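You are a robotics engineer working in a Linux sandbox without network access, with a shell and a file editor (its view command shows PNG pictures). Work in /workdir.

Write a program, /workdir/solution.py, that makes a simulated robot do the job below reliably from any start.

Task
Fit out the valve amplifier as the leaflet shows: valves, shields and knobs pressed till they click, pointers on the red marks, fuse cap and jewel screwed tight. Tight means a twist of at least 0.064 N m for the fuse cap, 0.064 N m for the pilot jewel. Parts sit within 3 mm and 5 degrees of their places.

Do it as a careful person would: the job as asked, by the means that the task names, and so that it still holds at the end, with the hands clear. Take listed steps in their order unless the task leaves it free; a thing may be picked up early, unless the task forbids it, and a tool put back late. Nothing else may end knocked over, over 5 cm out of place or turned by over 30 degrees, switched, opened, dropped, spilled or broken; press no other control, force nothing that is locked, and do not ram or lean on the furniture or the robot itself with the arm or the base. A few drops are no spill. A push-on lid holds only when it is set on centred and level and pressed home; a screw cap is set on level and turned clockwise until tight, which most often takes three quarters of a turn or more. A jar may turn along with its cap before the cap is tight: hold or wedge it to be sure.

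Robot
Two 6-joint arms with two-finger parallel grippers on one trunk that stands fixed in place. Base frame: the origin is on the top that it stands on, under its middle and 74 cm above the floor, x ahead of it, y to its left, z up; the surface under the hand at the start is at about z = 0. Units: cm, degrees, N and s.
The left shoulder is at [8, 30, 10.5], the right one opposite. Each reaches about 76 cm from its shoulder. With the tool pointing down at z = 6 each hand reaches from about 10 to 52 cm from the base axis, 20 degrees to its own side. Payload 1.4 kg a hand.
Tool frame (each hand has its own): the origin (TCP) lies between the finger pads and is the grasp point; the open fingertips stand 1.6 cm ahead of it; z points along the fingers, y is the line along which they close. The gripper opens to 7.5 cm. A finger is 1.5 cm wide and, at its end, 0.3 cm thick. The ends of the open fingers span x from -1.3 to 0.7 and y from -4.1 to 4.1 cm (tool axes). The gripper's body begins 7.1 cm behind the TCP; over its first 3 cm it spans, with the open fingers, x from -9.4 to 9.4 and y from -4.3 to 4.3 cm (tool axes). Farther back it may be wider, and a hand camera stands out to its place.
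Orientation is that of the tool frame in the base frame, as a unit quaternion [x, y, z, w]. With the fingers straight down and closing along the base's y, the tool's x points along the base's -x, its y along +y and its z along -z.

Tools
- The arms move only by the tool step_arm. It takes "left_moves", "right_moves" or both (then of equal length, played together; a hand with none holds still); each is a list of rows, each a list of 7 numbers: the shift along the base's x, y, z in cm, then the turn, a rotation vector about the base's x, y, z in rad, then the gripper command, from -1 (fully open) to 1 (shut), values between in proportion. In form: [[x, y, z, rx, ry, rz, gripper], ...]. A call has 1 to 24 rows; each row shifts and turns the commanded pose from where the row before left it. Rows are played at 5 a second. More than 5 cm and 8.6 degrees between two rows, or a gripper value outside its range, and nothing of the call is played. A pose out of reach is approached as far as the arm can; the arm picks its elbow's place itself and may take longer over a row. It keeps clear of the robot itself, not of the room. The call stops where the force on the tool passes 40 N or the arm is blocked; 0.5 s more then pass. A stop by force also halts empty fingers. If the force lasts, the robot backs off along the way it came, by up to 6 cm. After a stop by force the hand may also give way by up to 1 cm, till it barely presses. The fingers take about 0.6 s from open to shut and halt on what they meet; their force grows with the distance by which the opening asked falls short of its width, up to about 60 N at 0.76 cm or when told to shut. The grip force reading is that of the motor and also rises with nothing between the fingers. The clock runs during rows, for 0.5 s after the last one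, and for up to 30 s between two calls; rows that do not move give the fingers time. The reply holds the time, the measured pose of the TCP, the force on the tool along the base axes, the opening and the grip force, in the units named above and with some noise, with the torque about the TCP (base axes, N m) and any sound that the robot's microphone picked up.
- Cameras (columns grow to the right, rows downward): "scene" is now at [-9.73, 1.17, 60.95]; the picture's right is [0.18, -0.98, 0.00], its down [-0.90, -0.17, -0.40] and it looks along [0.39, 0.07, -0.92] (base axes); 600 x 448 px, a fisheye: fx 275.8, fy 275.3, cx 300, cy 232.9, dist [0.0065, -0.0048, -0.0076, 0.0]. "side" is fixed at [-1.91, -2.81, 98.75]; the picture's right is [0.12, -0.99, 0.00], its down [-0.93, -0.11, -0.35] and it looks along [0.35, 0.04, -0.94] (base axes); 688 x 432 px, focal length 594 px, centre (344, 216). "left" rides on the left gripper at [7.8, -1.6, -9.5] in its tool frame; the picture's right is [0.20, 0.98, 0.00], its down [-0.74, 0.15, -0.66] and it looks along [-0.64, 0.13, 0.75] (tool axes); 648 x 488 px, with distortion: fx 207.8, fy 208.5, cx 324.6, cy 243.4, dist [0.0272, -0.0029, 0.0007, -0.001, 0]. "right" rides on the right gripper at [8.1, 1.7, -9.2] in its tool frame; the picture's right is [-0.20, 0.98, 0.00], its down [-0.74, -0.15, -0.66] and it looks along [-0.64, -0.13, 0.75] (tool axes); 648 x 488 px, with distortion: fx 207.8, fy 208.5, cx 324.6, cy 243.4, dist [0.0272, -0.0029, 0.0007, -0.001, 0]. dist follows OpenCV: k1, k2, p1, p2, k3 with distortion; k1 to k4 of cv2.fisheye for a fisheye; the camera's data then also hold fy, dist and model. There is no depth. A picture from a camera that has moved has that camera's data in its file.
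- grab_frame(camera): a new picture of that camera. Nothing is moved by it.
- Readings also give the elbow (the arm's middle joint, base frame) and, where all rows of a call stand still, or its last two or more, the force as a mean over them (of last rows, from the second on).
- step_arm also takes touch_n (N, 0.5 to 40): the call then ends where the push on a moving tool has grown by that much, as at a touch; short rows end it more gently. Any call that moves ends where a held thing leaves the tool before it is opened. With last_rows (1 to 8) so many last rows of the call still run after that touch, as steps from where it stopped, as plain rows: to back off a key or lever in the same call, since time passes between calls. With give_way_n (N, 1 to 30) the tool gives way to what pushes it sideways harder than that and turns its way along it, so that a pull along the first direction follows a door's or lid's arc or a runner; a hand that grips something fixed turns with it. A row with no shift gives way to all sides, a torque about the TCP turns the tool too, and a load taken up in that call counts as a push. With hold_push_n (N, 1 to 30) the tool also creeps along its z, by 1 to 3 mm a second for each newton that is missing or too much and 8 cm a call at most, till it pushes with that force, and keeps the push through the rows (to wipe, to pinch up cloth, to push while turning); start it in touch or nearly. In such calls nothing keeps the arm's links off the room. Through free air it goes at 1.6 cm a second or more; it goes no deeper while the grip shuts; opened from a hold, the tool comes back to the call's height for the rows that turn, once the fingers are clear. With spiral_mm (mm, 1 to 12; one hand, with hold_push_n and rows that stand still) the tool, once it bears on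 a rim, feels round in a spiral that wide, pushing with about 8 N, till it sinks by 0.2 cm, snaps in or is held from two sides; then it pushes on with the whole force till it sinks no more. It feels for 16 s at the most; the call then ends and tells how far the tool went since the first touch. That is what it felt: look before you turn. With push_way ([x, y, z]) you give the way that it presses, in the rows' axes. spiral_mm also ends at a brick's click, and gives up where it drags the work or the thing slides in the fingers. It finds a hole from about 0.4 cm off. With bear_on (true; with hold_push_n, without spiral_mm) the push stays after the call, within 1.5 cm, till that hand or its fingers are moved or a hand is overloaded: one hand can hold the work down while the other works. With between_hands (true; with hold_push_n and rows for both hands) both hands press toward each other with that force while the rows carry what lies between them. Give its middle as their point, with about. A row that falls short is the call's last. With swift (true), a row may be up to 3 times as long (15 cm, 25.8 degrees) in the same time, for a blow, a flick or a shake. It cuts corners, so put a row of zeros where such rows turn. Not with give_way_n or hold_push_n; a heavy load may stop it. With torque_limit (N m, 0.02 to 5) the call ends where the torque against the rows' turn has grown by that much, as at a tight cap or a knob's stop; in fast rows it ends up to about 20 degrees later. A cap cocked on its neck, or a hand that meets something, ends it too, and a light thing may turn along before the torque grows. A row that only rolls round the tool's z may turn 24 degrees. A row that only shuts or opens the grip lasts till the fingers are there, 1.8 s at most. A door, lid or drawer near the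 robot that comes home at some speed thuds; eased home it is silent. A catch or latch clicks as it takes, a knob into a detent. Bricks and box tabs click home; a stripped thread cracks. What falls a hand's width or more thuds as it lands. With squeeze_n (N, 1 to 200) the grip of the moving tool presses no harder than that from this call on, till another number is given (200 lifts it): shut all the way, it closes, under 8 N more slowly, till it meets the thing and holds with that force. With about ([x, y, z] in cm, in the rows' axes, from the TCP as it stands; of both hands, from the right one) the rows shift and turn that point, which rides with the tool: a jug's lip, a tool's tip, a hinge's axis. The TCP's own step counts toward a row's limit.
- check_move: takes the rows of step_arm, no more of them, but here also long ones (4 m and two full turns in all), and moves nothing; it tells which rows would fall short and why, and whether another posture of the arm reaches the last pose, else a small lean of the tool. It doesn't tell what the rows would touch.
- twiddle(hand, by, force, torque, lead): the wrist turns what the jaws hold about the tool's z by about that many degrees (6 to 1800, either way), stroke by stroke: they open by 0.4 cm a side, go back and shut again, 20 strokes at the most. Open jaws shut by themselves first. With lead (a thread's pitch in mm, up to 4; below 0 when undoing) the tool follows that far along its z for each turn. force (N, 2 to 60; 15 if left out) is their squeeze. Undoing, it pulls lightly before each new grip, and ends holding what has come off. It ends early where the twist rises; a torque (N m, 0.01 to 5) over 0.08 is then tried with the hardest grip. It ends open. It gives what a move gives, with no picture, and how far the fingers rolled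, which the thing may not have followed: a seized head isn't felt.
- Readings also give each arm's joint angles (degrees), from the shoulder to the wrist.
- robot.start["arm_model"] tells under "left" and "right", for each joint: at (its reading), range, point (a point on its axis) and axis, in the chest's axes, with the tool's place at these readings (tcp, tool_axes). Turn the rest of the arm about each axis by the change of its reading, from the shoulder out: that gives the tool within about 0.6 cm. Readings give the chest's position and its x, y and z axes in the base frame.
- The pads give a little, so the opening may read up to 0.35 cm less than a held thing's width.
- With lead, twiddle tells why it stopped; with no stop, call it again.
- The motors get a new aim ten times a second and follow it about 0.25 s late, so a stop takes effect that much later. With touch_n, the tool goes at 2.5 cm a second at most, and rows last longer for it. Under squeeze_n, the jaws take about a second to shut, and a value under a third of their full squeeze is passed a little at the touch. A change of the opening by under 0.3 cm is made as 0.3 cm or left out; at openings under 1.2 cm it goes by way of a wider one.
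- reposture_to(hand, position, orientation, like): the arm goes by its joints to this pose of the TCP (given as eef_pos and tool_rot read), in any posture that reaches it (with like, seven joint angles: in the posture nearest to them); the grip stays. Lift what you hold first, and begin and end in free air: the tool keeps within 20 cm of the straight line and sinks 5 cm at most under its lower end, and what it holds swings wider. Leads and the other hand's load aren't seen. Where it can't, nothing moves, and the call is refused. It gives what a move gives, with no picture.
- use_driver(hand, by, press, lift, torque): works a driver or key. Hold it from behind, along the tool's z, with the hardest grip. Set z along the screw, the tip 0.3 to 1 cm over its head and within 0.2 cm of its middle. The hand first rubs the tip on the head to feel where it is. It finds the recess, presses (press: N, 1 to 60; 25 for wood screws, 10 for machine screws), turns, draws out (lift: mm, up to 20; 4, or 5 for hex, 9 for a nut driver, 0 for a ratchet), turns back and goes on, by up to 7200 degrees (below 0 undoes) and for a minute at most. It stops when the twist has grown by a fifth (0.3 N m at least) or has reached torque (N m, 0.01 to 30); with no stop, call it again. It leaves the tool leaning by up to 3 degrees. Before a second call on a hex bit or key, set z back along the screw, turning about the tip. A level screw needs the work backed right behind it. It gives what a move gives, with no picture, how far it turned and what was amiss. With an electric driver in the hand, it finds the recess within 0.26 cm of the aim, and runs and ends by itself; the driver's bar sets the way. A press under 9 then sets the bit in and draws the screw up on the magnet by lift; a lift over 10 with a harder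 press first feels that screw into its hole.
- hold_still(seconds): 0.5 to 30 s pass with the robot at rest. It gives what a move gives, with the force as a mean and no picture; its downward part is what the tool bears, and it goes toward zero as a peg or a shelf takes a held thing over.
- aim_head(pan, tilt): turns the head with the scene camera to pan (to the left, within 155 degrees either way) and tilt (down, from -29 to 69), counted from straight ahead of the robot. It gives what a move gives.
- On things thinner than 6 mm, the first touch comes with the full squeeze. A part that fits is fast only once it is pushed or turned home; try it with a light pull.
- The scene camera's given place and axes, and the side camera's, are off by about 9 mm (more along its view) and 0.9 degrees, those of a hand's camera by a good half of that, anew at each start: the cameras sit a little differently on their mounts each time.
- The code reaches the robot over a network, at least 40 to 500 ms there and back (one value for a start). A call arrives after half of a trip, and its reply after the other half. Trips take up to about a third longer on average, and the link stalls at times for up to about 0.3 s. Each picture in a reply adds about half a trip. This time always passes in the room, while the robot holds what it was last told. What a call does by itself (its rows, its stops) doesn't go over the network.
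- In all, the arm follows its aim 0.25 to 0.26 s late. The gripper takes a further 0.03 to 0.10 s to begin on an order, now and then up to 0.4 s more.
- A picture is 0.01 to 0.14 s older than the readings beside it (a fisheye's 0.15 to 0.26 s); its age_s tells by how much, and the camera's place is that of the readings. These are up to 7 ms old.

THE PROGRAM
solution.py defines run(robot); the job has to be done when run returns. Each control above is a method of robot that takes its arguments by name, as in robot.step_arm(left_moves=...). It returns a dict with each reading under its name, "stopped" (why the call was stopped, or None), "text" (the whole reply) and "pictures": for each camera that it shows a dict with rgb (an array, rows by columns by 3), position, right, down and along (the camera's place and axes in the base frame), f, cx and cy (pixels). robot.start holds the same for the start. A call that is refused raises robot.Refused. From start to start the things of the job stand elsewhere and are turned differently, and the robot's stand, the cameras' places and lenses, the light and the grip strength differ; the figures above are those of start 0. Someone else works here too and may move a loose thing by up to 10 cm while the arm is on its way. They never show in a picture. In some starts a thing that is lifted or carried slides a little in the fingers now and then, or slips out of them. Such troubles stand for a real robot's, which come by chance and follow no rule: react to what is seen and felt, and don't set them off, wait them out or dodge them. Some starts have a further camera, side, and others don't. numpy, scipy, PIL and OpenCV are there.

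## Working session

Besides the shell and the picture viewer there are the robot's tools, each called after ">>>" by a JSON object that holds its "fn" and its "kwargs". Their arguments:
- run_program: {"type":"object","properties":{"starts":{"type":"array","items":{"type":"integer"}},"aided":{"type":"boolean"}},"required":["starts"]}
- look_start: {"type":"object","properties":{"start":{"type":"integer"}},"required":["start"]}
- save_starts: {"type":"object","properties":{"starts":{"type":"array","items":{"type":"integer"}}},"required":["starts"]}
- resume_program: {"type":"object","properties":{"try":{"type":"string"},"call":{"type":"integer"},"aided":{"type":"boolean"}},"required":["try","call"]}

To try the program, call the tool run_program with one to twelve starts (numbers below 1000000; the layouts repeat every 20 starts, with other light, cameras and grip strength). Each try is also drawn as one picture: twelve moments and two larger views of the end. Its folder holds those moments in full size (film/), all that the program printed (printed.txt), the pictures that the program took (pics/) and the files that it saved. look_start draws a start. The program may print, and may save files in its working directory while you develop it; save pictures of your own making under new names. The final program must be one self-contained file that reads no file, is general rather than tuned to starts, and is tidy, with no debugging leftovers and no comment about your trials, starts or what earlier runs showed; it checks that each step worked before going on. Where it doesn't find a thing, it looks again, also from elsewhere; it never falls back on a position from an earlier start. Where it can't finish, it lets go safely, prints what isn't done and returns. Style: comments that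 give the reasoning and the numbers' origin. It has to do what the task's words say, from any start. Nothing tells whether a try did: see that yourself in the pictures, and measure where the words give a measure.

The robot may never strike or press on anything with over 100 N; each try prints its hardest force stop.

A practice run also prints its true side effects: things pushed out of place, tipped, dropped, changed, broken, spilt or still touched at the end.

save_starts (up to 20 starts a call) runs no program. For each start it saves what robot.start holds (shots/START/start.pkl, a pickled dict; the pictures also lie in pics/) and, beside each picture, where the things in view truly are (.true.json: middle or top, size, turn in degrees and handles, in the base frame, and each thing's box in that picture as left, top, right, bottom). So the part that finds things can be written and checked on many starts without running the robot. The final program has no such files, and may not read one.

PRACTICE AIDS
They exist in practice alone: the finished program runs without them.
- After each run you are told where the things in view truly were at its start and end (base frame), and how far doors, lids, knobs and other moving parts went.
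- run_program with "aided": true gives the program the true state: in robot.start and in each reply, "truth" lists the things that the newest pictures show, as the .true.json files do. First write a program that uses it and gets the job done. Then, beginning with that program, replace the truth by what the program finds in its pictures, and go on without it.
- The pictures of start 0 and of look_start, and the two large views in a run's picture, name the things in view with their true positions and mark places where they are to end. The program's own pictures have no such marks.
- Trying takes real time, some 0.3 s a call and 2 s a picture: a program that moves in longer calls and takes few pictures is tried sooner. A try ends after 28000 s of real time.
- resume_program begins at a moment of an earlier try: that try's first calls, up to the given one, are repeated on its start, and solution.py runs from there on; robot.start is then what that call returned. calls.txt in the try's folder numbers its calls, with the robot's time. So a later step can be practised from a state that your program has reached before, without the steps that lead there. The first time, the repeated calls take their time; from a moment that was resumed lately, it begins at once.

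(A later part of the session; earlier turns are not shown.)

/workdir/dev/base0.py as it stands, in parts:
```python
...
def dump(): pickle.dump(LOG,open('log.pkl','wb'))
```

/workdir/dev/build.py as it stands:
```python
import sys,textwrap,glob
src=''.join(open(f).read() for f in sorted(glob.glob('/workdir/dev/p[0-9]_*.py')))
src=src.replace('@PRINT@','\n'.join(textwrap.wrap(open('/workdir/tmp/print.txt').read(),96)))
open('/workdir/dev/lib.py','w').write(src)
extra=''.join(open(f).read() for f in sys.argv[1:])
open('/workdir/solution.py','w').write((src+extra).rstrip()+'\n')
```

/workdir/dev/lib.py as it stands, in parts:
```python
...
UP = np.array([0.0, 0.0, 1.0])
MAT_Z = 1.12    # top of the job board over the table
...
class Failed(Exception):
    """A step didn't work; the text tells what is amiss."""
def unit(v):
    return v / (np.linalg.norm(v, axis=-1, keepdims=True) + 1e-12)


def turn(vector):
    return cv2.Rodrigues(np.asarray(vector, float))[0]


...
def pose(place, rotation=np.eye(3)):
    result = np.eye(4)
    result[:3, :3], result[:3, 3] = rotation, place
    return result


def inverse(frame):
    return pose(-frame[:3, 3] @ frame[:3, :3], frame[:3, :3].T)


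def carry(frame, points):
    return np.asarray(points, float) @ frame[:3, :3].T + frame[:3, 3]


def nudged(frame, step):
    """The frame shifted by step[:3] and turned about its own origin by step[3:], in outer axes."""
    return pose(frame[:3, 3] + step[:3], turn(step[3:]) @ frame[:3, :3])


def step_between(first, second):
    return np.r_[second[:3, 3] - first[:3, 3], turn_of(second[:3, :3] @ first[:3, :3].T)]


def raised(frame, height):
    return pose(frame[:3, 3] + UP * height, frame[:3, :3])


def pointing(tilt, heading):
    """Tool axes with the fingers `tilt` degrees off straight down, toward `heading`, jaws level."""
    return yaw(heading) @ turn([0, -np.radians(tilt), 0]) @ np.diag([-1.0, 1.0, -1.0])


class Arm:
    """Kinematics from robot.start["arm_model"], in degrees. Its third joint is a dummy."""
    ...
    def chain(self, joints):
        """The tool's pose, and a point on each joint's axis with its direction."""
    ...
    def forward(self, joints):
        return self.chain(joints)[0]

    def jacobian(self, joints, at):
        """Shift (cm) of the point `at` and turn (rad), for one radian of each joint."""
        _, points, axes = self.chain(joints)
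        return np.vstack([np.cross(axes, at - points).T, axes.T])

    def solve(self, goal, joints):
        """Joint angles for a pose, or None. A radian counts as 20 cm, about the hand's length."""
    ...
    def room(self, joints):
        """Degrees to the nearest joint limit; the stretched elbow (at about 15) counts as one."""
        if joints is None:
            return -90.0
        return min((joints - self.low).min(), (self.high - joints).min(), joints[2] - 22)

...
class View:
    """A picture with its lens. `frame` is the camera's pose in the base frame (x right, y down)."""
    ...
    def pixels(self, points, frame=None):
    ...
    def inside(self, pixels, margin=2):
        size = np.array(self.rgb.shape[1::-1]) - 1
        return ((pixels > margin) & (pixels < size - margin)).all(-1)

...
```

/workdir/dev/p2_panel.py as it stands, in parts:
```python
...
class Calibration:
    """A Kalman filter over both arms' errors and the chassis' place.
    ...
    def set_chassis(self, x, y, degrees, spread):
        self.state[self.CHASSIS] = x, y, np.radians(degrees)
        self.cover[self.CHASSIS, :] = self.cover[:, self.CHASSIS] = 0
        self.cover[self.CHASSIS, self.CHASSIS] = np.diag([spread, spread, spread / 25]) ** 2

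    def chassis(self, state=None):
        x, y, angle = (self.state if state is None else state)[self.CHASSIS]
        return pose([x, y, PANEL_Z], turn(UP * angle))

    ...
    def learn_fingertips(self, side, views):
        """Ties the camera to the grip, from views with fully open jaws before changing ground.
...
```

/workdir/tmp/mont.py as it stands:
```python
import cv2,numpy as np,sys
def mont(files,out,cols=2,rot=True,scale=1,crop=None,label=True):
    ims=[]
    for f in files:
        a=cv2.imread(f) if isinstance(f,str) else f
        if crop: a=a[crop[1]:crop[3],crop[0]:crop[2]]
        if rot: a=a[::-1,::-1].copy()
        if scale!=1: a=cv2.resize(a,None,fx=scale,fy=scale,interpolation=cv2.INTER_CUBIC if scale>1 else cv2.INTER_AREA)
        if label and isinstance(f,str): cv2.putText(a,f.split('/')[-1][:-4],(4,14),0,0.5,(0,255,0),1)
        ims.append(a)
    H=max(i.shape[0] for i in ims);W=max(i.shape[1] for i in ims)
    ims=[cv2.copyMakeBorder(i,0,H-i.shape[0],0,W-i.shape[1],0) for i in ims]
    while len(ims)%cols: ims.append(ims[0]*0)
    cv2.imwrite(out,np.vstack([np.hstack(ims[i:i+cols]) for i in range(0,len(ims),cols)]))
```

View /workdir/tmp/b.png

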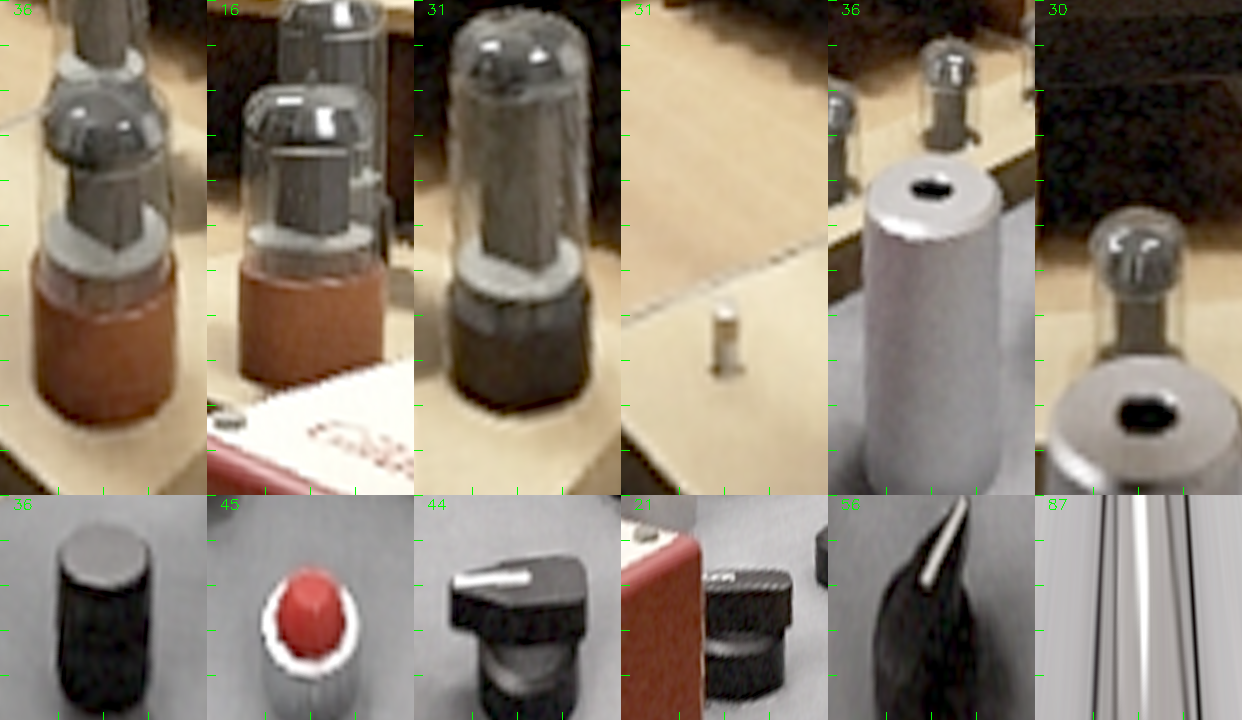

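```bash
cd /workdir; cat > dev/p4_motion.py <<'E'
# ---------------------------------------------------------------------------------------------
# Moving a hand
# ---------------------------------------------------------------------------------------------

WIDE_OPEN = 7.5
STIFFNESS = np.array([80, 80, 80, 10, 10, 10.0])  # N m/rad: force reading against joint lag
WIGGLE = np.array([0.7, -1, 1, 1, 1, 1])          # signs chosen so that the joints' shifts cancel


def hand_points(width):
    """Points on the fingers, the palm and the camera in the tool frame, about 0.8 cm apart or more.

    The fingers are blades with a straight edge toward the camera and a flare away from it.
    """
    points = []
    for z in (1.6, 0.8, 0, -1, -2, -3, -4.3, -5.3, -7):
        flare = np.interp(-z, [-1.6, 0, 2, 5.3], [-0.6, -2.1, -4.2, -9.4])
        thick = np.interp(-z, [-1.6, 0, 7], [0.3, 0.45, 2.0])
        for x in np.linspace(0.75, flare, 3 + int(-flare / 1.3)):
            points += [[x, side * (width / 2 + out), z] for side in (-1, 1) for out in (0, thick)]
    points += [[x, y, z] for x in (-9.4, -6, -3, 0, 3.5) for y in (-5, -2.5, 0, 2.5, 5) for z in (-7.1, -11)]
    points += [[x, y, z] for x, z in ((7.8, -8.3), (6, -10), (10, -10.5)) for y in (-3.2, 0, 3.2)]
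    return np.array(points)


class Obstacles:
    """What a hand must keep clear of: blocks fixed to the chassis, and upright posts by name."""

    # (middle x, middle y, half length, half width, top): the body, the two transformers, and the
    # leaflet with the shelves behind.
    BLOCKS = np.array([[0, 0, 8.5, 16, 0], [5.3, 12, 3.1, 2.9, 5.2], [5.3, -12, 3.1, 2.9, 5.2],
                       [26, 0, 10, 60, 8]])

    def __init__(self, calibration):
        self.calibration = calibration
        self.posts = {}  # name: (x, y, radius, top) in the base frame

    def gap(self, points, skip=()):
        """The least distance from the points to anything; below 0 where one is inside."""
        def least(aside, above):
            return (np.hypot(np.maximum(aside, 0), np.maximum(above, 0))
                    + np.minimum(np.maximum(aside, above), 0)).min(initial=np.inf)

        local = carry(inverse(self.calibration.chassis()), points)[:, None]
        aside = (np.abs(local[..., :2] - self.BLOCKS[:, :2]) - self.BLOCKS[:, 2:4]).max(-1)
        gap = least(aside, local[..., 2] - self.BLOCKS[:, 4])
        posts = np.array([post for name, post in self.posts.items() if name not in skip]).reshape(-1, 4)
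        aside = np.linalg.norm(points[:, None, :2] - posts[:, :2], axis=-1) - posts[:, 2]
        return min(gap, least(aside, points[:, None, 2] - posts[:, 3]))


class Hand:
    """One arm. Goals are true poses of the tool; `command` and `read` are as the motors count."""

    def __init__(self, robot, side, calibration, obstacles):
        self.robot, self.side, self.calibration, self.obstacles = robot, side, calibration, obstacles
        self.arm = calibration.arms[side]
        self.other = None
        self.opening = WIDE_OPEN
        self.load = np.zeros((0, 3))  # points on the held part, in the tool frame
        self.heard = ""
        self.note(robot.start)
        self.command = self.read

    def note(self, reply):
        side = self.side
        self.reply = reply
        self.read = pose(reply[side + "_eef_pos"], Rotation.from_quat(reply[side + "_tool_rot"]).as_matrix())
        coarse = np.array(reply[side + "_joint angles"])[Arm.JOINTS]
        fine = self.arm.solve(self.read, coarse)
        self.joints = coarse if fine is None else fine
        self.force = np.array(reply[side + "_contact_force"])
        self.width = reply[side + "_gripper_width"]
        self.heard += reply["text"].lower()

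    def true(self):
        return self.calibration.tool(self.side, self.read, self.joints)

    def joints_for(self, goal, near=None):
        """The joint readings at which the tool truly is at the goal, or None."""
        read, joints = goal, self.joints if near is None else near
        for _ in range(3):
            joints = self.arm.solve(read, joints)
            if joints is None:
                return None
            read = read @ inverse(self.calibration.tool(self.side, read, joints)) @ goal
        return self.arm.solve(read, joints)

    def look(self):
        picture = self.robot.grab_frame(camera=self.side)["pictures"][self.side]
        return self.calibration.place(View(picture), self.side, self.joints)

    def play(self, poses, **options):
        """Commands the poses one a row. True if all were played as asked."""
        grip = float(np.clip(1 - 2 * self.opening / WIDE_OPEN, -1, 1))
        rows, before = [], self.command
        for after in poses:
            step = step_between(before, after)
            count = int(max(np.linalg.norm(step[:3]) / 4.5, np.linalg.norm(step[3:]) / 0.14)) + 1
            rows += [[*map(float, step / count), grip]] * count
            before = after
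        for first in range(0, len(rows), 24):
            self.note(self.robot.step_arm(**{self.side + "_moves": rows[first:first + 24]}, **options))
            if self.reply["stopped"] or "out of reach" in self.reply["text"]:
                self.command = self.read  # the robot then counts on from where the tool is
                return False
        self.command = before
        return True

    def play_joints(self, path, **options):
        low, high = self.arm.low + 0.3, self.arm.high - 0.3
        return self.play([self.arm.forward(np.clip(joints, low, high)) for joints in path], **options)

    def grip(self, opening, squeeze=None):
        self.opening = opening
        self.play([self.command] * 3, **({} if squeeze is None else {"squeeze_n": squeeze}))

    def need_joints(self, goal):
        joints = self.joints_for(goal)
        if self.arm.room(joints) < 0:
            raise Failed(f"the {self.side} arm can't reach {goal[:3, 3].round(1)}")
        return joints

    def slide(self, goal, pace=0.6):
        """A straight move at `pace` cm a row."""
        end = self.arm.forward(self.need_joints(goal))
        start, step = self.command, step_between(self.command, end)
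        count = int(max(np.linalg.norm(step[:3]), 20 * np.linalg.norm(step[3:])) / pace) + 1
        return self.play([nudged(start, step * k / count) for k in range(1, count + 1)] + [end])

    def settle(self, goal, within=0.04, swing=1.0):
        """Comes to rest at the goal in free air.

        Friction holds each joint up to about 0.6 degrees (3 mm at the tool) off its command. A
        wiggle that fades through that band leaves it in the middle.
        """
        wanted = self.need_joints(goal)
        for _ in range(3):
            self.play_joints([wanted + WIGGLE * swing * (1 - k / 14) * (-1) ** (k // 2) for k in range(15)])
            self.command = self.read  # whatever is left is a standing offset, such as the load's sag
            miss = step_between(self.read, self.arm.forward(wanted))
            if np.linalg.norm(miss[:3]) < within and np.linalg.norm(miss[3:]) < 0.005:
                return

    def points(self, joints=None, width=None):
        """Points on the hand and its load in the base frame, at the present or the given joints."""
        joints = self.joints if joints is None else joints
        tool = self.calibration.tool(self.side, self.arm.forward(joints), joints)
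        width = max(self.width, self.opening) if width is None else width
        return carry(tool, np.vstack([hand_points(width), self.load]))

    def outline(self, joints):
        """Balls (x, y, z, radius) round the forearm, the wrist and the hand, against the other arm."""
        tool, points, _ = self.arm.chain(joints)
        balls = [[*p, 4.5] for p in np.linspace(points[2], points[3], 5)] + [[*points[4], 5], [*points[5], 5]]
        hand = ((0, 0, -8.5, 6.5), (-6, 0, -7.5, 5.5), (8, 0, -10, 3.5), (-1.5, 0, -3, 5), (0, 0, 0, 4))
        return np.array(balls + [[*carry(tool, ball[:3]), ball[3]] for ball in hand])

    def apart(self, joints, others=None):
        """The gap to the other arm."""
        mine, theirs = self.outline(joints), self.other.outline(self.other.joints if others is None else others)
        return (np.linalg.norm(mine[:, None, :3] - theirs[:, :3], axis=-1) - mine[:, 3:] - theirs[:, 3]).min()

    def clearance(self, joints, skip=(), width=None):
        points = self.points(joints, width)
        return min(self.obstacles.gap(points, skip), points[:, 2].min() - MAT_Z)

    def path_through(self, stations):
        """Rows of joint angles through the stations, about 1.8 cm or 6 degrees apart."""
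        path = []
        for first, second in zip(stations, stations[1:]):
            step = step_between(self.arm.forward(first), self.arm.forward(second))
            count = int(max(np.linalg.norm(step[:3]) / 1.8, np.abs(second - first).max() / 6)) + 1
            path += list(np.linspace(first, second, count + 1)[1:]) + [second]
        return path

    def lifted(self, joints, height, back):
        """Joints for the tool higher up and nearer; it leans forward as far as the wrist needs."""
        tool = self.arm.forward(joints)
        outward = unit((tool[:3, 3] - self.arm.foot) * [1, 1, 0])
        for lean in np.radians([0, 8, 16, 24, 32, 45]):
            step = np.r_[UP * height - outward * back, np.cross(outward, UP) * lean]
            found = self.arm.solve(nudged(tool, step), joints)
            if self.arm.room(found) > 1.5:
                return found
        return None

    def travel(self, goal, skip=()):
        """Goes to the goal by the lowest arch that keeps 1.5 cm clear, or as much as its ends do."""
        start, end = self.joints, self.need_joints(goal)
        ends = [(self.arm.forward(joints)[:3, 3], self.clearance(joints, skip)) for joints in (start, end)]
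        apart = min(2.0, self.apart(start), self.apart(end))

        def shortfall(joints):
            place = self.arm.forward(joints)[:3, 3]
            wanted = min([1.5] + [0.8 * gap + 0.1 * np.linalg.norm(place - at) for at, gap in ends])
            return max(wanted - self.clearance(joints, skip), apart - self.apart(joints) - 0.5)

        best, best_path = np.inf, None
        lowest = min(at[2] for at, _ in ends)
        for over, back in itertools.product((None, 2, 4, 6, 9, 12, 16, 20), (0, 4, 9)):
            stations = [start, end]
            if over is not None:
                stations[1:1] = [self.lifted(joints, max(lowest + over - at[2], 1), back)
                                 for joints, (at, _) in zip((start, end), ends)]
            if any(joints is None for joints in stations) or over is None and back:
                continue
            path, worst = self.path_through(stations), 0
            for joints in path:
                worst = max(worst, shortfall(joints))
                if worst >= best:
                    break
            if worst < best:
                best, best_path = worst, path
            if best <= 0:
                break
        if best > 0.8:
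            raise Failed(f"the {self.side} arm has no clear way to {goal[:3, 3].round(1)}")
        if not self.play_joints(best_path):
            raise Failed(f"the {self.side} arm was stopped on its way: {self.reply['stopped']}")

    def loaded(self, goal, tip, newtons):
        """The command that keeps the tool at the goal while the point `tip` is pressed down.

        The wrist is eight times softer than the arm, so a command straight below would fold it
        and push sideways; each joint is led by just the torque that it has to bear.
        """
        joints = self.need_joints(goal)
        torques = self.arm.jacobian(joints, tip)[:3].T @ (-UP * newtons) / 100
        return joints + np.degrees(torques / STIFFNESS)


E
cat > dev/s4.py <<'E'


import pickle
np.set_printoptions(precision=2,suppress=True,linewidth=200)
OUT=open('out.txt','w');LOG=[]
def P(*a): print(*a,file=OUT,flush=True)
SEATS={'rect':(4.8,5.8,1.2),'pow1':(4.8,0,1.2),'pow2':(4.8,-5.8,1.2)}
JOBS=[('rect','left',(2,24.5,-4.82),7.8,1.65,5.0,(4.8,5.8,1.2)),('pow1','left',(8.5,24.5,-4.82),9.2,1.65,5.2,(4.8,0,1.2)),('pow2','left',(8.5,31,-4.82),9.2,1.65,5.2,(4.8,-5.8,1.2))]
JOBS+=[(f'pre{k}','right',(9,-23.5-5*k,-5.4),5.3,1.05,3.7,(-.4,5.8-5.8*k,.8)) for k in range(3)]
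JOBS+=[(f'sh{k}','right',(1.5,-21.5-6.2*k,-5.4),5.8,1.5,4.4,(-.4,5.8-5.8*k,5.1)) for k in range(3)]
def setup(robot):
    st=robot.start
    arms={h:Arm(st,h) for h in('left','right')}
    seats={h:inverse(pose(st[h+'_eef_pos'],Rotation.from_quat(st[h+'_tool_rot']).as_matrix()))@View(st['pictures'][h]).given for h in arms}
    C=Calibration(arms,seats);t=st['truth'][0];C.set_chassis(*t['centre'][:2],t['yaw']+90,.5)
    O=Obstacles(C);H={h:Hand(robot,h,C,O) for h in arms};H['left'].other=H['right'];H['right'].other=H['left']
    for n,h,p,l,r,g,s in JOBS: q=carry(C.chassis(),p);O.posts[n]=(q[0],q[1],r,q[2]+l)
    for h,s in(('left',1),('right',-1)):
        V=[]
        for p,t,a in (([-2,9,8.5],8,0),([-2,4,8],10,-60),([-2,4,8],10,35),([-5,2,7],28,-25),([-1,2,6],15,-20)):
            H[h].travel(C.chassis()@pose([p[0],s*p[1],p[2]],pointing(t,s*a)));V.append(H[h].look())
        P(h,[v.marks for v in V],C.learn_fingertips(h,V))
        H[h].travel(C.chassis()@pose([-6,s*22,8.5],pointing(15,0)))
    return C,O,H
def choose(hand,O,point,tilt,width,skip,drop,ref=None):
    best=(-9,None);rad=np.degrees(np.arctan2(*(point-hand.arm.foot)[1::-1]))
    for a in range(-60,61,10):
        G=pose(point,pointing(tilt,rad+a));qs=[hand.joints_for(raised(G,d)) for d in drop];room=min(hand.arm.room(q) for q in qs)
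        if room<3: continue
        sc=min(1.2,min(O.gap(carry(raised(G,d),hand_points(width)),skip) for d in drop))+min(room,15)/30-abs(a)/150
        if sc>best[0]: best=(sc,G)
    return best
def shot(hand,tag,**k):
    r=hand.robot.grab_frame(camera=hand.side);v=hand.calibration.place(View(r['pictures'][hand.side]),hand.side,hand.joints)
    LOG.append(dict(tag=tag,h=hand.side,pic=r['pictures'][hand.side],frame=v.frame,chassis=v.chassis,marks=v.marks,tool=hand.true(),other=hand.other.true(),w=hand.width,truth=r.get('truth'),**k));return r.get('truth')
def extra(h): return [l for l in h.reply['text'].splitlines() if not l.startswith(('left_','right_','clock','chest','head','left joints','right joints'))]
def run(robot):
  try:
    C,O,H=setup(robot)
    for n,h,p,l,r,g,s in JOBS:
        hand=H[h];obs=hand.other;sg=1 if h=='left' else -1;w=2*r+1.6
        obs.travel(C.chassis()@pose([-6,-sg*22,8.5],pointing(15,0)))
        foot=carry(C.chassis(),p);rim=carry(C.chassis(),s);deep=1.2 if n[:2]!='sh' else 5.1
        opts=[(choose(hand,O,foot+UP*g,t,w,[n],(0,3)),choose(hand,O,rim+UP*g,t,w,[n,n.replace('sh','pre')],(-deep,1.5)),t) for t in range(10,50,5)]
        a,b,t=max(opts,key=lambda o:min(o[0][0],o[1][0])-o[2]/80);P('==',n,'tilt',t,a[0],b[0])
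        hand.grip(w);hand.travel(raised(a[1],3),[n]);shot(hand,n+' pre',foot=foot);foot=carry(C.chassis(),p);G=pose(foot+UP*g,a[1][:3,:3])
        hand.slide(G);hand.settle(G);shot(hand,n+' at',foot=foot);P('at',step_between(G,hand.true()))
        hand.grip(0,30);P('width',hand.width,extra(hand));shot(hand,n+' shut',foot=foot)
        held=inverse(hand.true())@pose(foot);held[1,3]=0;P('held',held[:3,3])
        hand.slide(raised(G,3));O.posts.pop(n)
        hand.load=carry(held,[[r*np.cos(k),r*np.sin(k),z] for k in range(6) for z in(0,l/2,l)])
        def goal(z):
            rim=carry(C.chassis(),s);Rz=b[1][:3,:3];up=Rz@held[:3,2];Rz=turn(np.cross(up,UP))@Rz
            return pose(rim+UP*z-Rz@held[:3,3],Rz)
        hand.travel(goal(1.5));shot(hand,n+' over',held=held)
        try: obs.travel(C.chassis()@pose([s[0]-8,s[1]-sg*17,8],pointing(20,sg*35)))
        except Failed as e: P(e)
        hand.settle(goal(.5));shot(hand,n+' hover0',held=held);hand.settle(goal(.5));shot(hand,n+' hover',held=held);tr=shot(obs,n+' obs',held=held)
        def tip(): return carry(inverse(C.chassis()),(hand.true()@held)[:3,3])-s
        P('hover tip',tip(),'apart',hand.apart(hand.joints))
        hand.heard='';hand.slide(goal(-deep-.3),.3);P('down',tip(),hand.force,extra(hand));shot(obs,n+' obs down',held=held)
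        f0=0
        for f in (4,8,12,16,20,24,28,32):
            if 'click' in hand.heard: break
            G=goal(tip()[2]);hand.play_joints([hand.loaded(G,(G@held)[:3,3],x) for x in np.linspace(f0,f,4)[1:]]);f0=f
            P(f,tip(),np.degrees(step_between(G,hand.true())[3:]),hand.force,hand.width,extra(hand))
            if hand.reply['stopped']: break
        G=goal(tip()[2]);hand.play_joints([hand.loaded(G,(G@held)[:3,3],x) for x in np.linspace(f0,0,5)[1:]])
        hand.grip(w);hand.load=np.zeros((0,3));shot(obs,n+' obs in');shot(hand,n+' in');hand.slide(raised(G,3));O.posts[n]=(rim[0],rim[1],r,rim[2]-deep+l)
        P('end',extra(hand))
  finally: pickle.dump(LOG,open('log.pkl','wb'))
E
python3 dev/build.py dev/s4.py
```

```text
(no output)
```

>>> {"fn": "run_program", "kwargs": {"starts": [6], "aided": true}}

```text
start 6: the program crashed; ended at 657 s after 320 calls; force stops 0; side effects: va shield1 is still touched; picture: runs/007_start6/film.png
truly, at the start (base frame, cm): amplifier chassis middle [32.5, 2.0, 6.4], turned -90.0 degrees; mains fuse middle [34.5, 33.0, 2.7], turned -90.0 degrees; rectifier valve middle [34.5, 26.5, 5.6], turned -90.0 degrees; power valve middle [41.0, 33.0, 6.3], turned -90.0 degrees; power valve middle [41.0, 26.5, 6.3], turned -90.0 degrees; preamp valve middle [41.5, -21.5, 3.8], turned -90.0 degrees; preamp valve middle [41.5, -26.5, 3.8], turned -90.0 degrees; preamp valve middle [41.5, -31.5, 3.8], turned -90.0 degrees; valve shield middle [34.0, -19.5, 4.0], turned -90.0 degrees; valve shield middle [34.0, -25.7, 4.0], turned -90.0 degrees; valve shield middle [34.0, -31.9, 4.0], turned -90.0 degrees; fuse cap middle [26.8, 32.0, 2.5], turned -90.0 degrees; pilot jewel middle [26.8,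 25.5, 2.1], turned -90.0 degrees; pointer knob middle [27.0, -19.1, 2.2], turned -55.0 degrees; pointer knob middle [26.9, -25.6, 2.2], turned -140.0 degrees; pointer knob middle [27.0, -31.5, 2.2], turned -75.0 degrees
truly, at the end (base frame, cm): amplifier chassis middle [32.5, 2.0, 6.4], turned -90.0 degrees; mains fuse middle [34.5, 33.0, 2.7], turned -90.0 degrees; rectifier valve middle [37.3, 7.8, 10.5], turned -159.0 degrees; power valve middle [37.3, -3.8, 11.2], turned -172.0 degrees; power valve middle [37.3, 2.0, 11.2], turned -145.0 degrees; preamp valve middle [32.1, 7.8, 9.3], turned -79.0 degrees; preamp valve middle [32.1, 2.0, 9.3], turned -95.0 degrees; preamp valve middle [32.1, -3.8, 9.3], turned -79.0 degrees; valve shield middle [32.1, 7.8, 9.4], turned -78.0 degrees; valve shield middle [26.2, -27.0, 9.2], turned -90.0 degrees; valve shield middle [34.0, -31.9, 4.0], turned -90.0 degrees; fuse cap middle [26.8, 32.0, 2.5], turned -90.0 degrees; pilot jewel middle [26.8, 25.5, 2.1], turned -90.0 degrees; pointer knob middle [27.0, -19.1, 2.2], turned -55.0 degrees; pointer knob middle [27.0, -25.6, 2.2], turned -140.0 degrees; pointer knob middle [27.0, -31.5, 2.2], turned -75.0 degrees
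Traceback (most recent call last):
  File "solution.py", line 739, in run
    hand.travel(goal(1.5));shot(hand,n+' over',held=held)
    ~~~~~~~~~~~^^^^^^^^^^^
  File "solution.py", line 672, in travel
    raise Failed(f"the {self.side} arm was stopped on its way: {self.reply['stopped']}")
<run_path>.Failed: the right arm was stopped on its way: None
```

```bash
cd /workdir; cat $(ls -d runs/* | tail -1)/out.txt | cut -c1-220
```

```text
left [48, 48, 44, 48, 49] True
right [44, 43, 41, 48, 49] True
== rect tilt 15 1.5962750551378577 1.5
at [-0.07  0.08 -0.11 -0.    0.    0.  ]
width 3.2 []
held [1.19 0.   4.76]
hover tip [-0.15  0.1   0.43] apart 4.087129614723095
down [-0.06  0.04 -0.22] [ 3.  -1.2  7.6] []
4 [-0.06  0.09 -0.2 ] [ 0.02 -0.23  0.11] [-3.   1.8  2.5] 3.2 []
8 [-0.1   0.06 -0.24] [ 0.24 -0.11  0.01] [-2.5  3.   4.7] 3.2 []
12 [-0.09  0.13 -0.55] [0.43 0.19 0.14] [-1.2 -0.9  9.9] 3.2 []
16 [-0.08  0.16 -0.72] [0.5  0.27 0.04] [-0.1 -1.1 14.9] 3.2 []
20 [-0.12  0.11 -0.82] [0.63 0.06 0.08] [ 1.7 -0.5 18.9] 3.2 []
24 [-0.13  0.27 -1.25] [ 0.99  0.36 -0.04] [-1.4  0.1 20.4] 3.2 ['heard: snap']
28 [-0.29  0.37 -1.65] [1.23 0.76 0.08] [-0.8 -0.6 25.1] 3.2 []
32 [-0.25  0.42 -1.89] [ 1.14  0.39 -0.03] [-0.6  1.  30. ] 3.2 []
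end []
== pow1 tilt 25 1.7 1.5666666666666667
at [ 0.18 -0.02  0.09 -0.   -0.01  0.  ]
width 3.2 []
held [2.43 0.   4.72]
hover tip [ 0.05 -0.05  0.72] apart 4.534293883794554
down [-0.04  0.06 -0.21] [ 2.4 -1.   7.3] []
4 [-0.09  0.01 -0.23] [-0.25 -0.51 -0.15] [0.  0.3 2.7] 3.17 []
8 [-0.05  0.16 -0.28] [ 0.07 -0.15 -0.03] [-2.9  2.1  5.3] 3.17 []
12 [-0.08  0.19 -0.62] [0.59 0.08 0.04] [-2.9  2.   8.5] 3.17 []
16 [-0.15  0.16 -0.74] [ 0.54 -0.05 -0.09] [ 0.8 -0.3 15.3] 3.17 []
20 [-0.19  0.3  -0.91] [ 0.65 -0.09 -0.01] [ 1.  -1.3 19.6] 3.17 []
24 [-0.36  0.5  -1.46] [1.19 0.4  0.01] [-1.3  0.4 20.7] 3.17 ['heard: snap']
28 [-0.39  0.62 -1.99] [1.47 0.65 0.05] [ 0.7 -2.2 24.9] 3.2 []
32 [-0.42  0.58 -2.09] [ 1.31  0.3  -0.21] [-1.6  0.3 30.1] 3.2 []
end []
== pow2 tilt 25 1.7 1.2556213718677676
at [ 0.22 -0.03  0.17  0.   -0.01 -0.  ]
width 3.2 []
held [2.5  0.   4.76]
hover tip [-0.05  0.01  0.22] apart 3.76324194475594
down [-0.01 -0.05 -0.19] [ 2.7 -2.2  6.7] []
4 [ 0.01  0.03 -0.16] [ 0.02  0.01 -0.05] [ 0.5 -0.6  3.5] 3.2 []
8 [-0.03  0.05 -0.33] [0.26 0.14 0.01] [-2.6  3.8  3.6] 3.2 []
12 [-0.07  0.08 -0.61] [ 0.5   0.23 -0.09] [-1.4  0.9  8. ] 3.2 []
16 [-0.09  0.15 -0.77] [ 0.6   0.   -0.03] [-2.7  2.6 12.3] 3.2 []
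20 [-0.1   0.3  -0.95] [0.75 0.05 0.13] [-1.6  1.4 17.5] 3.2 []
24 [-0.23  0.59 -1.55] [1.44 0.52 0.03] [ 1.2 -1.1 21.2] 3.2 ['heard: snap']
28 [-0.33  0.62 -2.09] [1.72 0.72 0.  ] [-1.2  2.  25. ] 3.2 []
32 [-0.29  0.66 -2.19] [1.53 0.3  0.09] [ 2.1 -1.7 32. ] 3.2 []
end []
== pre0 tilt 35 1.2345969181281076 1.3747785871089069
at [ 0.05  0.03  0.11  0.   -0.01  0.  ]
width 2.0 []
held [2.25 0.   3.07]
hover tip [-0.02 -0.03  0.38] apart 4.810404941003844
down [ 0.18 -0.05  0.  ] [0.1 2.2 6.6] []
4 [0.04 0.01 0.09] [ 0.16 -0.28  0.02] [2.4 1.  3. ] 2.0 []
8 [-0.02  0.02 -0.11] [-0.2   0.03 -0.08] [1.9 1.1 7.2] 2.0 []
12 [-0.09 -0.06 -0.32] [-0.25  0.25  0.03] [0.8 1.4 9.8] 2.0 []
16 [-0.17 -0.14 -0.6 ] [-0.28  0.62  0.02] [ 0.4  2.8 15.5] 2.0 []
20 [-0.34 -0.18 -1.08] [-0.58  0.83  0.16] [ 1.2  2.8 17.8] 2.0 ['heard: snap']
24 [-0.49 -0.28 -1.32] [-0.62  1.05  0.27] [ 1.3  3.6 23. ] 2.0 []
28 [-0.57 -0.29 -1.83] [-0.92  1.27  0.41] [-0.2  0.5 25.7] 2.0 []
32 [-0.65 -0.3  -1.94] [-0.81  1.28  0.44] [ 1.5  2.6 33.4] 2.0 []
end []
== pre1 tilt 35 1.3289052348871724 1.3621120829967273
at [ 0.24 -0.01  0.13 -0.   -0.   -0.  ]
width 2.0 []
held [2.4  0.   3.01]
hover tip [-0.2  -0.07  0.48] apart 3.6708245150419305
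down [-0.08  0.06 -0.06] [-0.2  1.5  8.4] []
4 [-0.14  0.06 -0.06] [ 0.16 -0.01  0.2 ] [-1.6 -3.6  2.2] 2.0 []
8 [-0.19  0.08 -0.14] [0.3  0.1  0.12] [-0.5  1.   6.1] 2.0 []
12 [-0.28  0.08 -0.28] [0.28 0.46 0.22] [-1.4 -2.1  9.1] 2.0 []
16 [-0.36  0.07 -0.55] [0.07 0.82 0.15] [-0.2  1.2 15. ] 2.0 []
20 [-0.44 -0.08 -1.  ] [-0.25  1.07  0.04] [-1.9 -2.1 15.8] 1.98 ['heard: snap']
24 [-0.63 -0.19 -1.41] [-0.52  1.39  0.18] [-0.4  0.3 21.8] 2.0 []
28 [-0.67 -0.19 -1.72] [-0.63  1.53  0.14] [ 0.6  2.8 28.1] 2.0 []
32 [-0.73 -0.18 -1.81] [-0.3   1.42  0.24] [-0.6  3.5 33.2] 2.0 []
end []
== pre2 tilt 40 1.5891589122418575 1.414834085866231
at [-0.01 -0.04  0.   -0.01 -0.   -0.  ]
width 2.0 []
held [2.4  0.   2.82]
hover tip [-0.04 -0.02  0.34] apart 4.337091314388839
down [0.01 0.05 0.03] [-2.7  1.6  9. ] []
4 [-0.08 -0.02 -0.  ] [ 0.03 -0.11  0.1 ] [-1.2 -0.6  2. ] 2.0 []
8 [-0.21  0.01 -0.16] [-0.12  0.24  0.17] [-1.2 -2.3  4.7] 2.0 []
12 [-0.29 -0.02 -0.31] [-0.09  0.49  0.05] [-1.1 -0.3  9.4] 2.0 []
16 [-0.43 -0.05 -0.56] [-0.39  0.84  0.19] [ 0.8  2.3 13.9] 2.0 []
20 [-0.45 -0.13 -1.03] [-0.57  1.31 -0.01] [-0.3  2.3 17.6] 2.0 ['heard: snap']
24 [-0.64 -0.26 -1.56] [-1.08  1.91  0.04] [ 1.   2.9 23.2] 2.0 []
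28 [-0.73 -0.22 -1.69] [-0.53  1.56  0.23] [ 0.8  1.5 28.3] 2.0 []
32 [-0.78 -0.19 -1.8 ] [-0.46  1.68  0.38] [-0.1  0.3 33.1] 2.0 []
end []
== sh0 tilt 40 1.5779263169044426 1.5
at [-0.   -0.07 -0.11 -0.    0.    0.  ]
width 2.9 []
held [2.76 0.   3.34]
hover tip [-0.12  0.03  0.58] apart 5.2967659802927685
down [ 0.01  0.16 -4.43] [-0.2  2.   5.1] []
4 [-0.14  0.01 -4.58] [ 0.38 -0.16  0.24] [-2.2 -2.5  1.7] 2.88 []
8 [-0.28 -0.05 -5.09] [-0.31  0.55  0.41] [-0.7 -1.   4.6] 2.88 []
12 [-0.39  0.   -5.26] [-0.12  0.7   0.49] [ 0.5  1.6 12.5] 2.88 []
16 [-0.54 -0.16 -5.43] [-0.11  0.84  0.37] [-1.2 -1.4 15.1] 2.88 []
20 [-0.62 -0.13 -5.7 ] [-0.24  0.93  0.69] [-1.   0.7 18.6] 2.88 ['heard: snap']
24 [-0.74 -0.31 -6.24] [-0.91  1.41  0.6 ] [-1.1  0.5 21.2] 2.88 []
28 [-0.84 -0.25 -6.46] [-0.6   1.33  0.82] [ 0.2  1.3 28. ] 2.9 []
32 [-1.14 -0.48 -7.89] [-1.73  2.42  1.34] [ 0.6  2.2 26.8] 2.95 []
end []
== sh1 tilt 35 1.7 1.4333333333333333
at [-0.03  0.03 -0.08  0.    0.   -0.  ]
width 2.92 []
held [2.47 0.   3.55]
```

```bash
cd /workdir
python3 - <<'E'
import re
L=[l.split() for l in open('runs/007_start6/calls.txt')]
t=[float(l[1]) for l in L];d=[b-a for a,b in zip([0]+t,t)]
import collections
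c=collections.defaultdict(list)
for l,x in zip(L,d): c[l[3]].append(x)
for k,v in c.items(): print(k,len(v),round(sum(v)),sorted(round(x,1) for x in v)[-12:])
print([round(x,1) for x in d[24:75]])
E
ls -l --time-style=full-iso runs/007_start6/pics | awk '{print $7,$9}' | sed -n '2~24p'
cat > tmp/v.py <<'E'
import sys,pickle;sys.path.insert(0,'dev');sys.path.insert(0,'tmp')
from lib import *
from mont import mont
L=pickle.load(open('runs/007_start6/log.pkl','rb'))
print([(l['tag'],l['marks']) for l in L if 'hover' in l['tag'][-5:] or l['tag'].endswith('obs') or l['tag'].endswith('pre')])
ims=[]
for tag in ('rect hover','rect obs','pow2 hover','pow2 obs','pre1 hover','pre1 obs','sh0 hover','sh0 obs'):
    l=[x for x in L if x['tag']==tag][0];v=View(l['pic']);v.frame=l['frame']
    T=(l['tool'] if 'hover' in tag else l['other'])@l['held'];u=v.pixels(T[:3,3]+UP*1.5)
    s=110 if 'hover' in tag else 70
    a=cv2.getRectSubPix(l['pic']['rgb'],(2*s,2*s),tuple(u))[::-1,::-1,::-1]
    ims.append(cv2.resize(a,(330,330),interpolation=cv2.INTER_CUBIC))
mont(ims,'tmp/b.png',4,rot=False)
E
python3 tmp/v.py
```

```text
step_arm 237 640 [5.6, 5.6, 5.8, 5.9, 5.9, 5.9, 5.9, 5.9, 5.9, 6.0, 6.1, 6.1]
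grab_frame 83 16 [0.3, 0.3, 0.4, 0.4, 0.4, 0.4, 0.4, 0.4, 0.4, 0.4, 0.4, 0.5]
[2.1, 0.1, 2.3, 3.6, 3.7, 3.7, 0.2, 2.1, 0.2, 2.2, 5.4, 0.2, 2.6, 3.6, 3.7, 3.7, 0.1, 4.0, 3.6, 3.7, 0.2, 0.4, 2.6, 0.1, 1.6, 1.3, 1.3, 1.2, 1.3, 1.3, 1.3, 1.3, 1.5, 1.4, 0.2, 0.4, 2.1, 2.1, 3.0, 5.9, 1.8, 0.2, 2.1, 3.7, 3.7, 3.7, 0.1, 2.0, 0.1, 2.0, 5.9]
00:00:00.000000000 000_left.json
00:00:00.000000000 024_right.json
00:00:00.000000000 084_left.json
00:00:00.000000000 141_left.json
00:00:00.000000000 198_right.json
00:00:00.000000000 248_left.json
00:00:00.000000000 306_left.json
00:00:00.000000000 356_right.json
[('rect pre', 0), ('rect hover', 43), ('rect obs', 45), ('pow1 pre', 0), ('pow1 hover', 29), ('pow1 obs', 42), ('pow2 pre', 0), ('pow2 hover', 18), ('pow2 obs', 41), ('pre0 pre', 0), ('pre0 hover', 34), ('pre0 obs', 37), ('pre1 pre', 0), ('pre1 hover', 36), ('pre1 obs', 42), ('pre2 pre', 0), ('pre2 hover', 31), ('pre2 obs', 42), ('sh0 pre', 0), ('sh0 hover', 14), ('sh0 obs', 35), ('sh1 pre', 0)]
```

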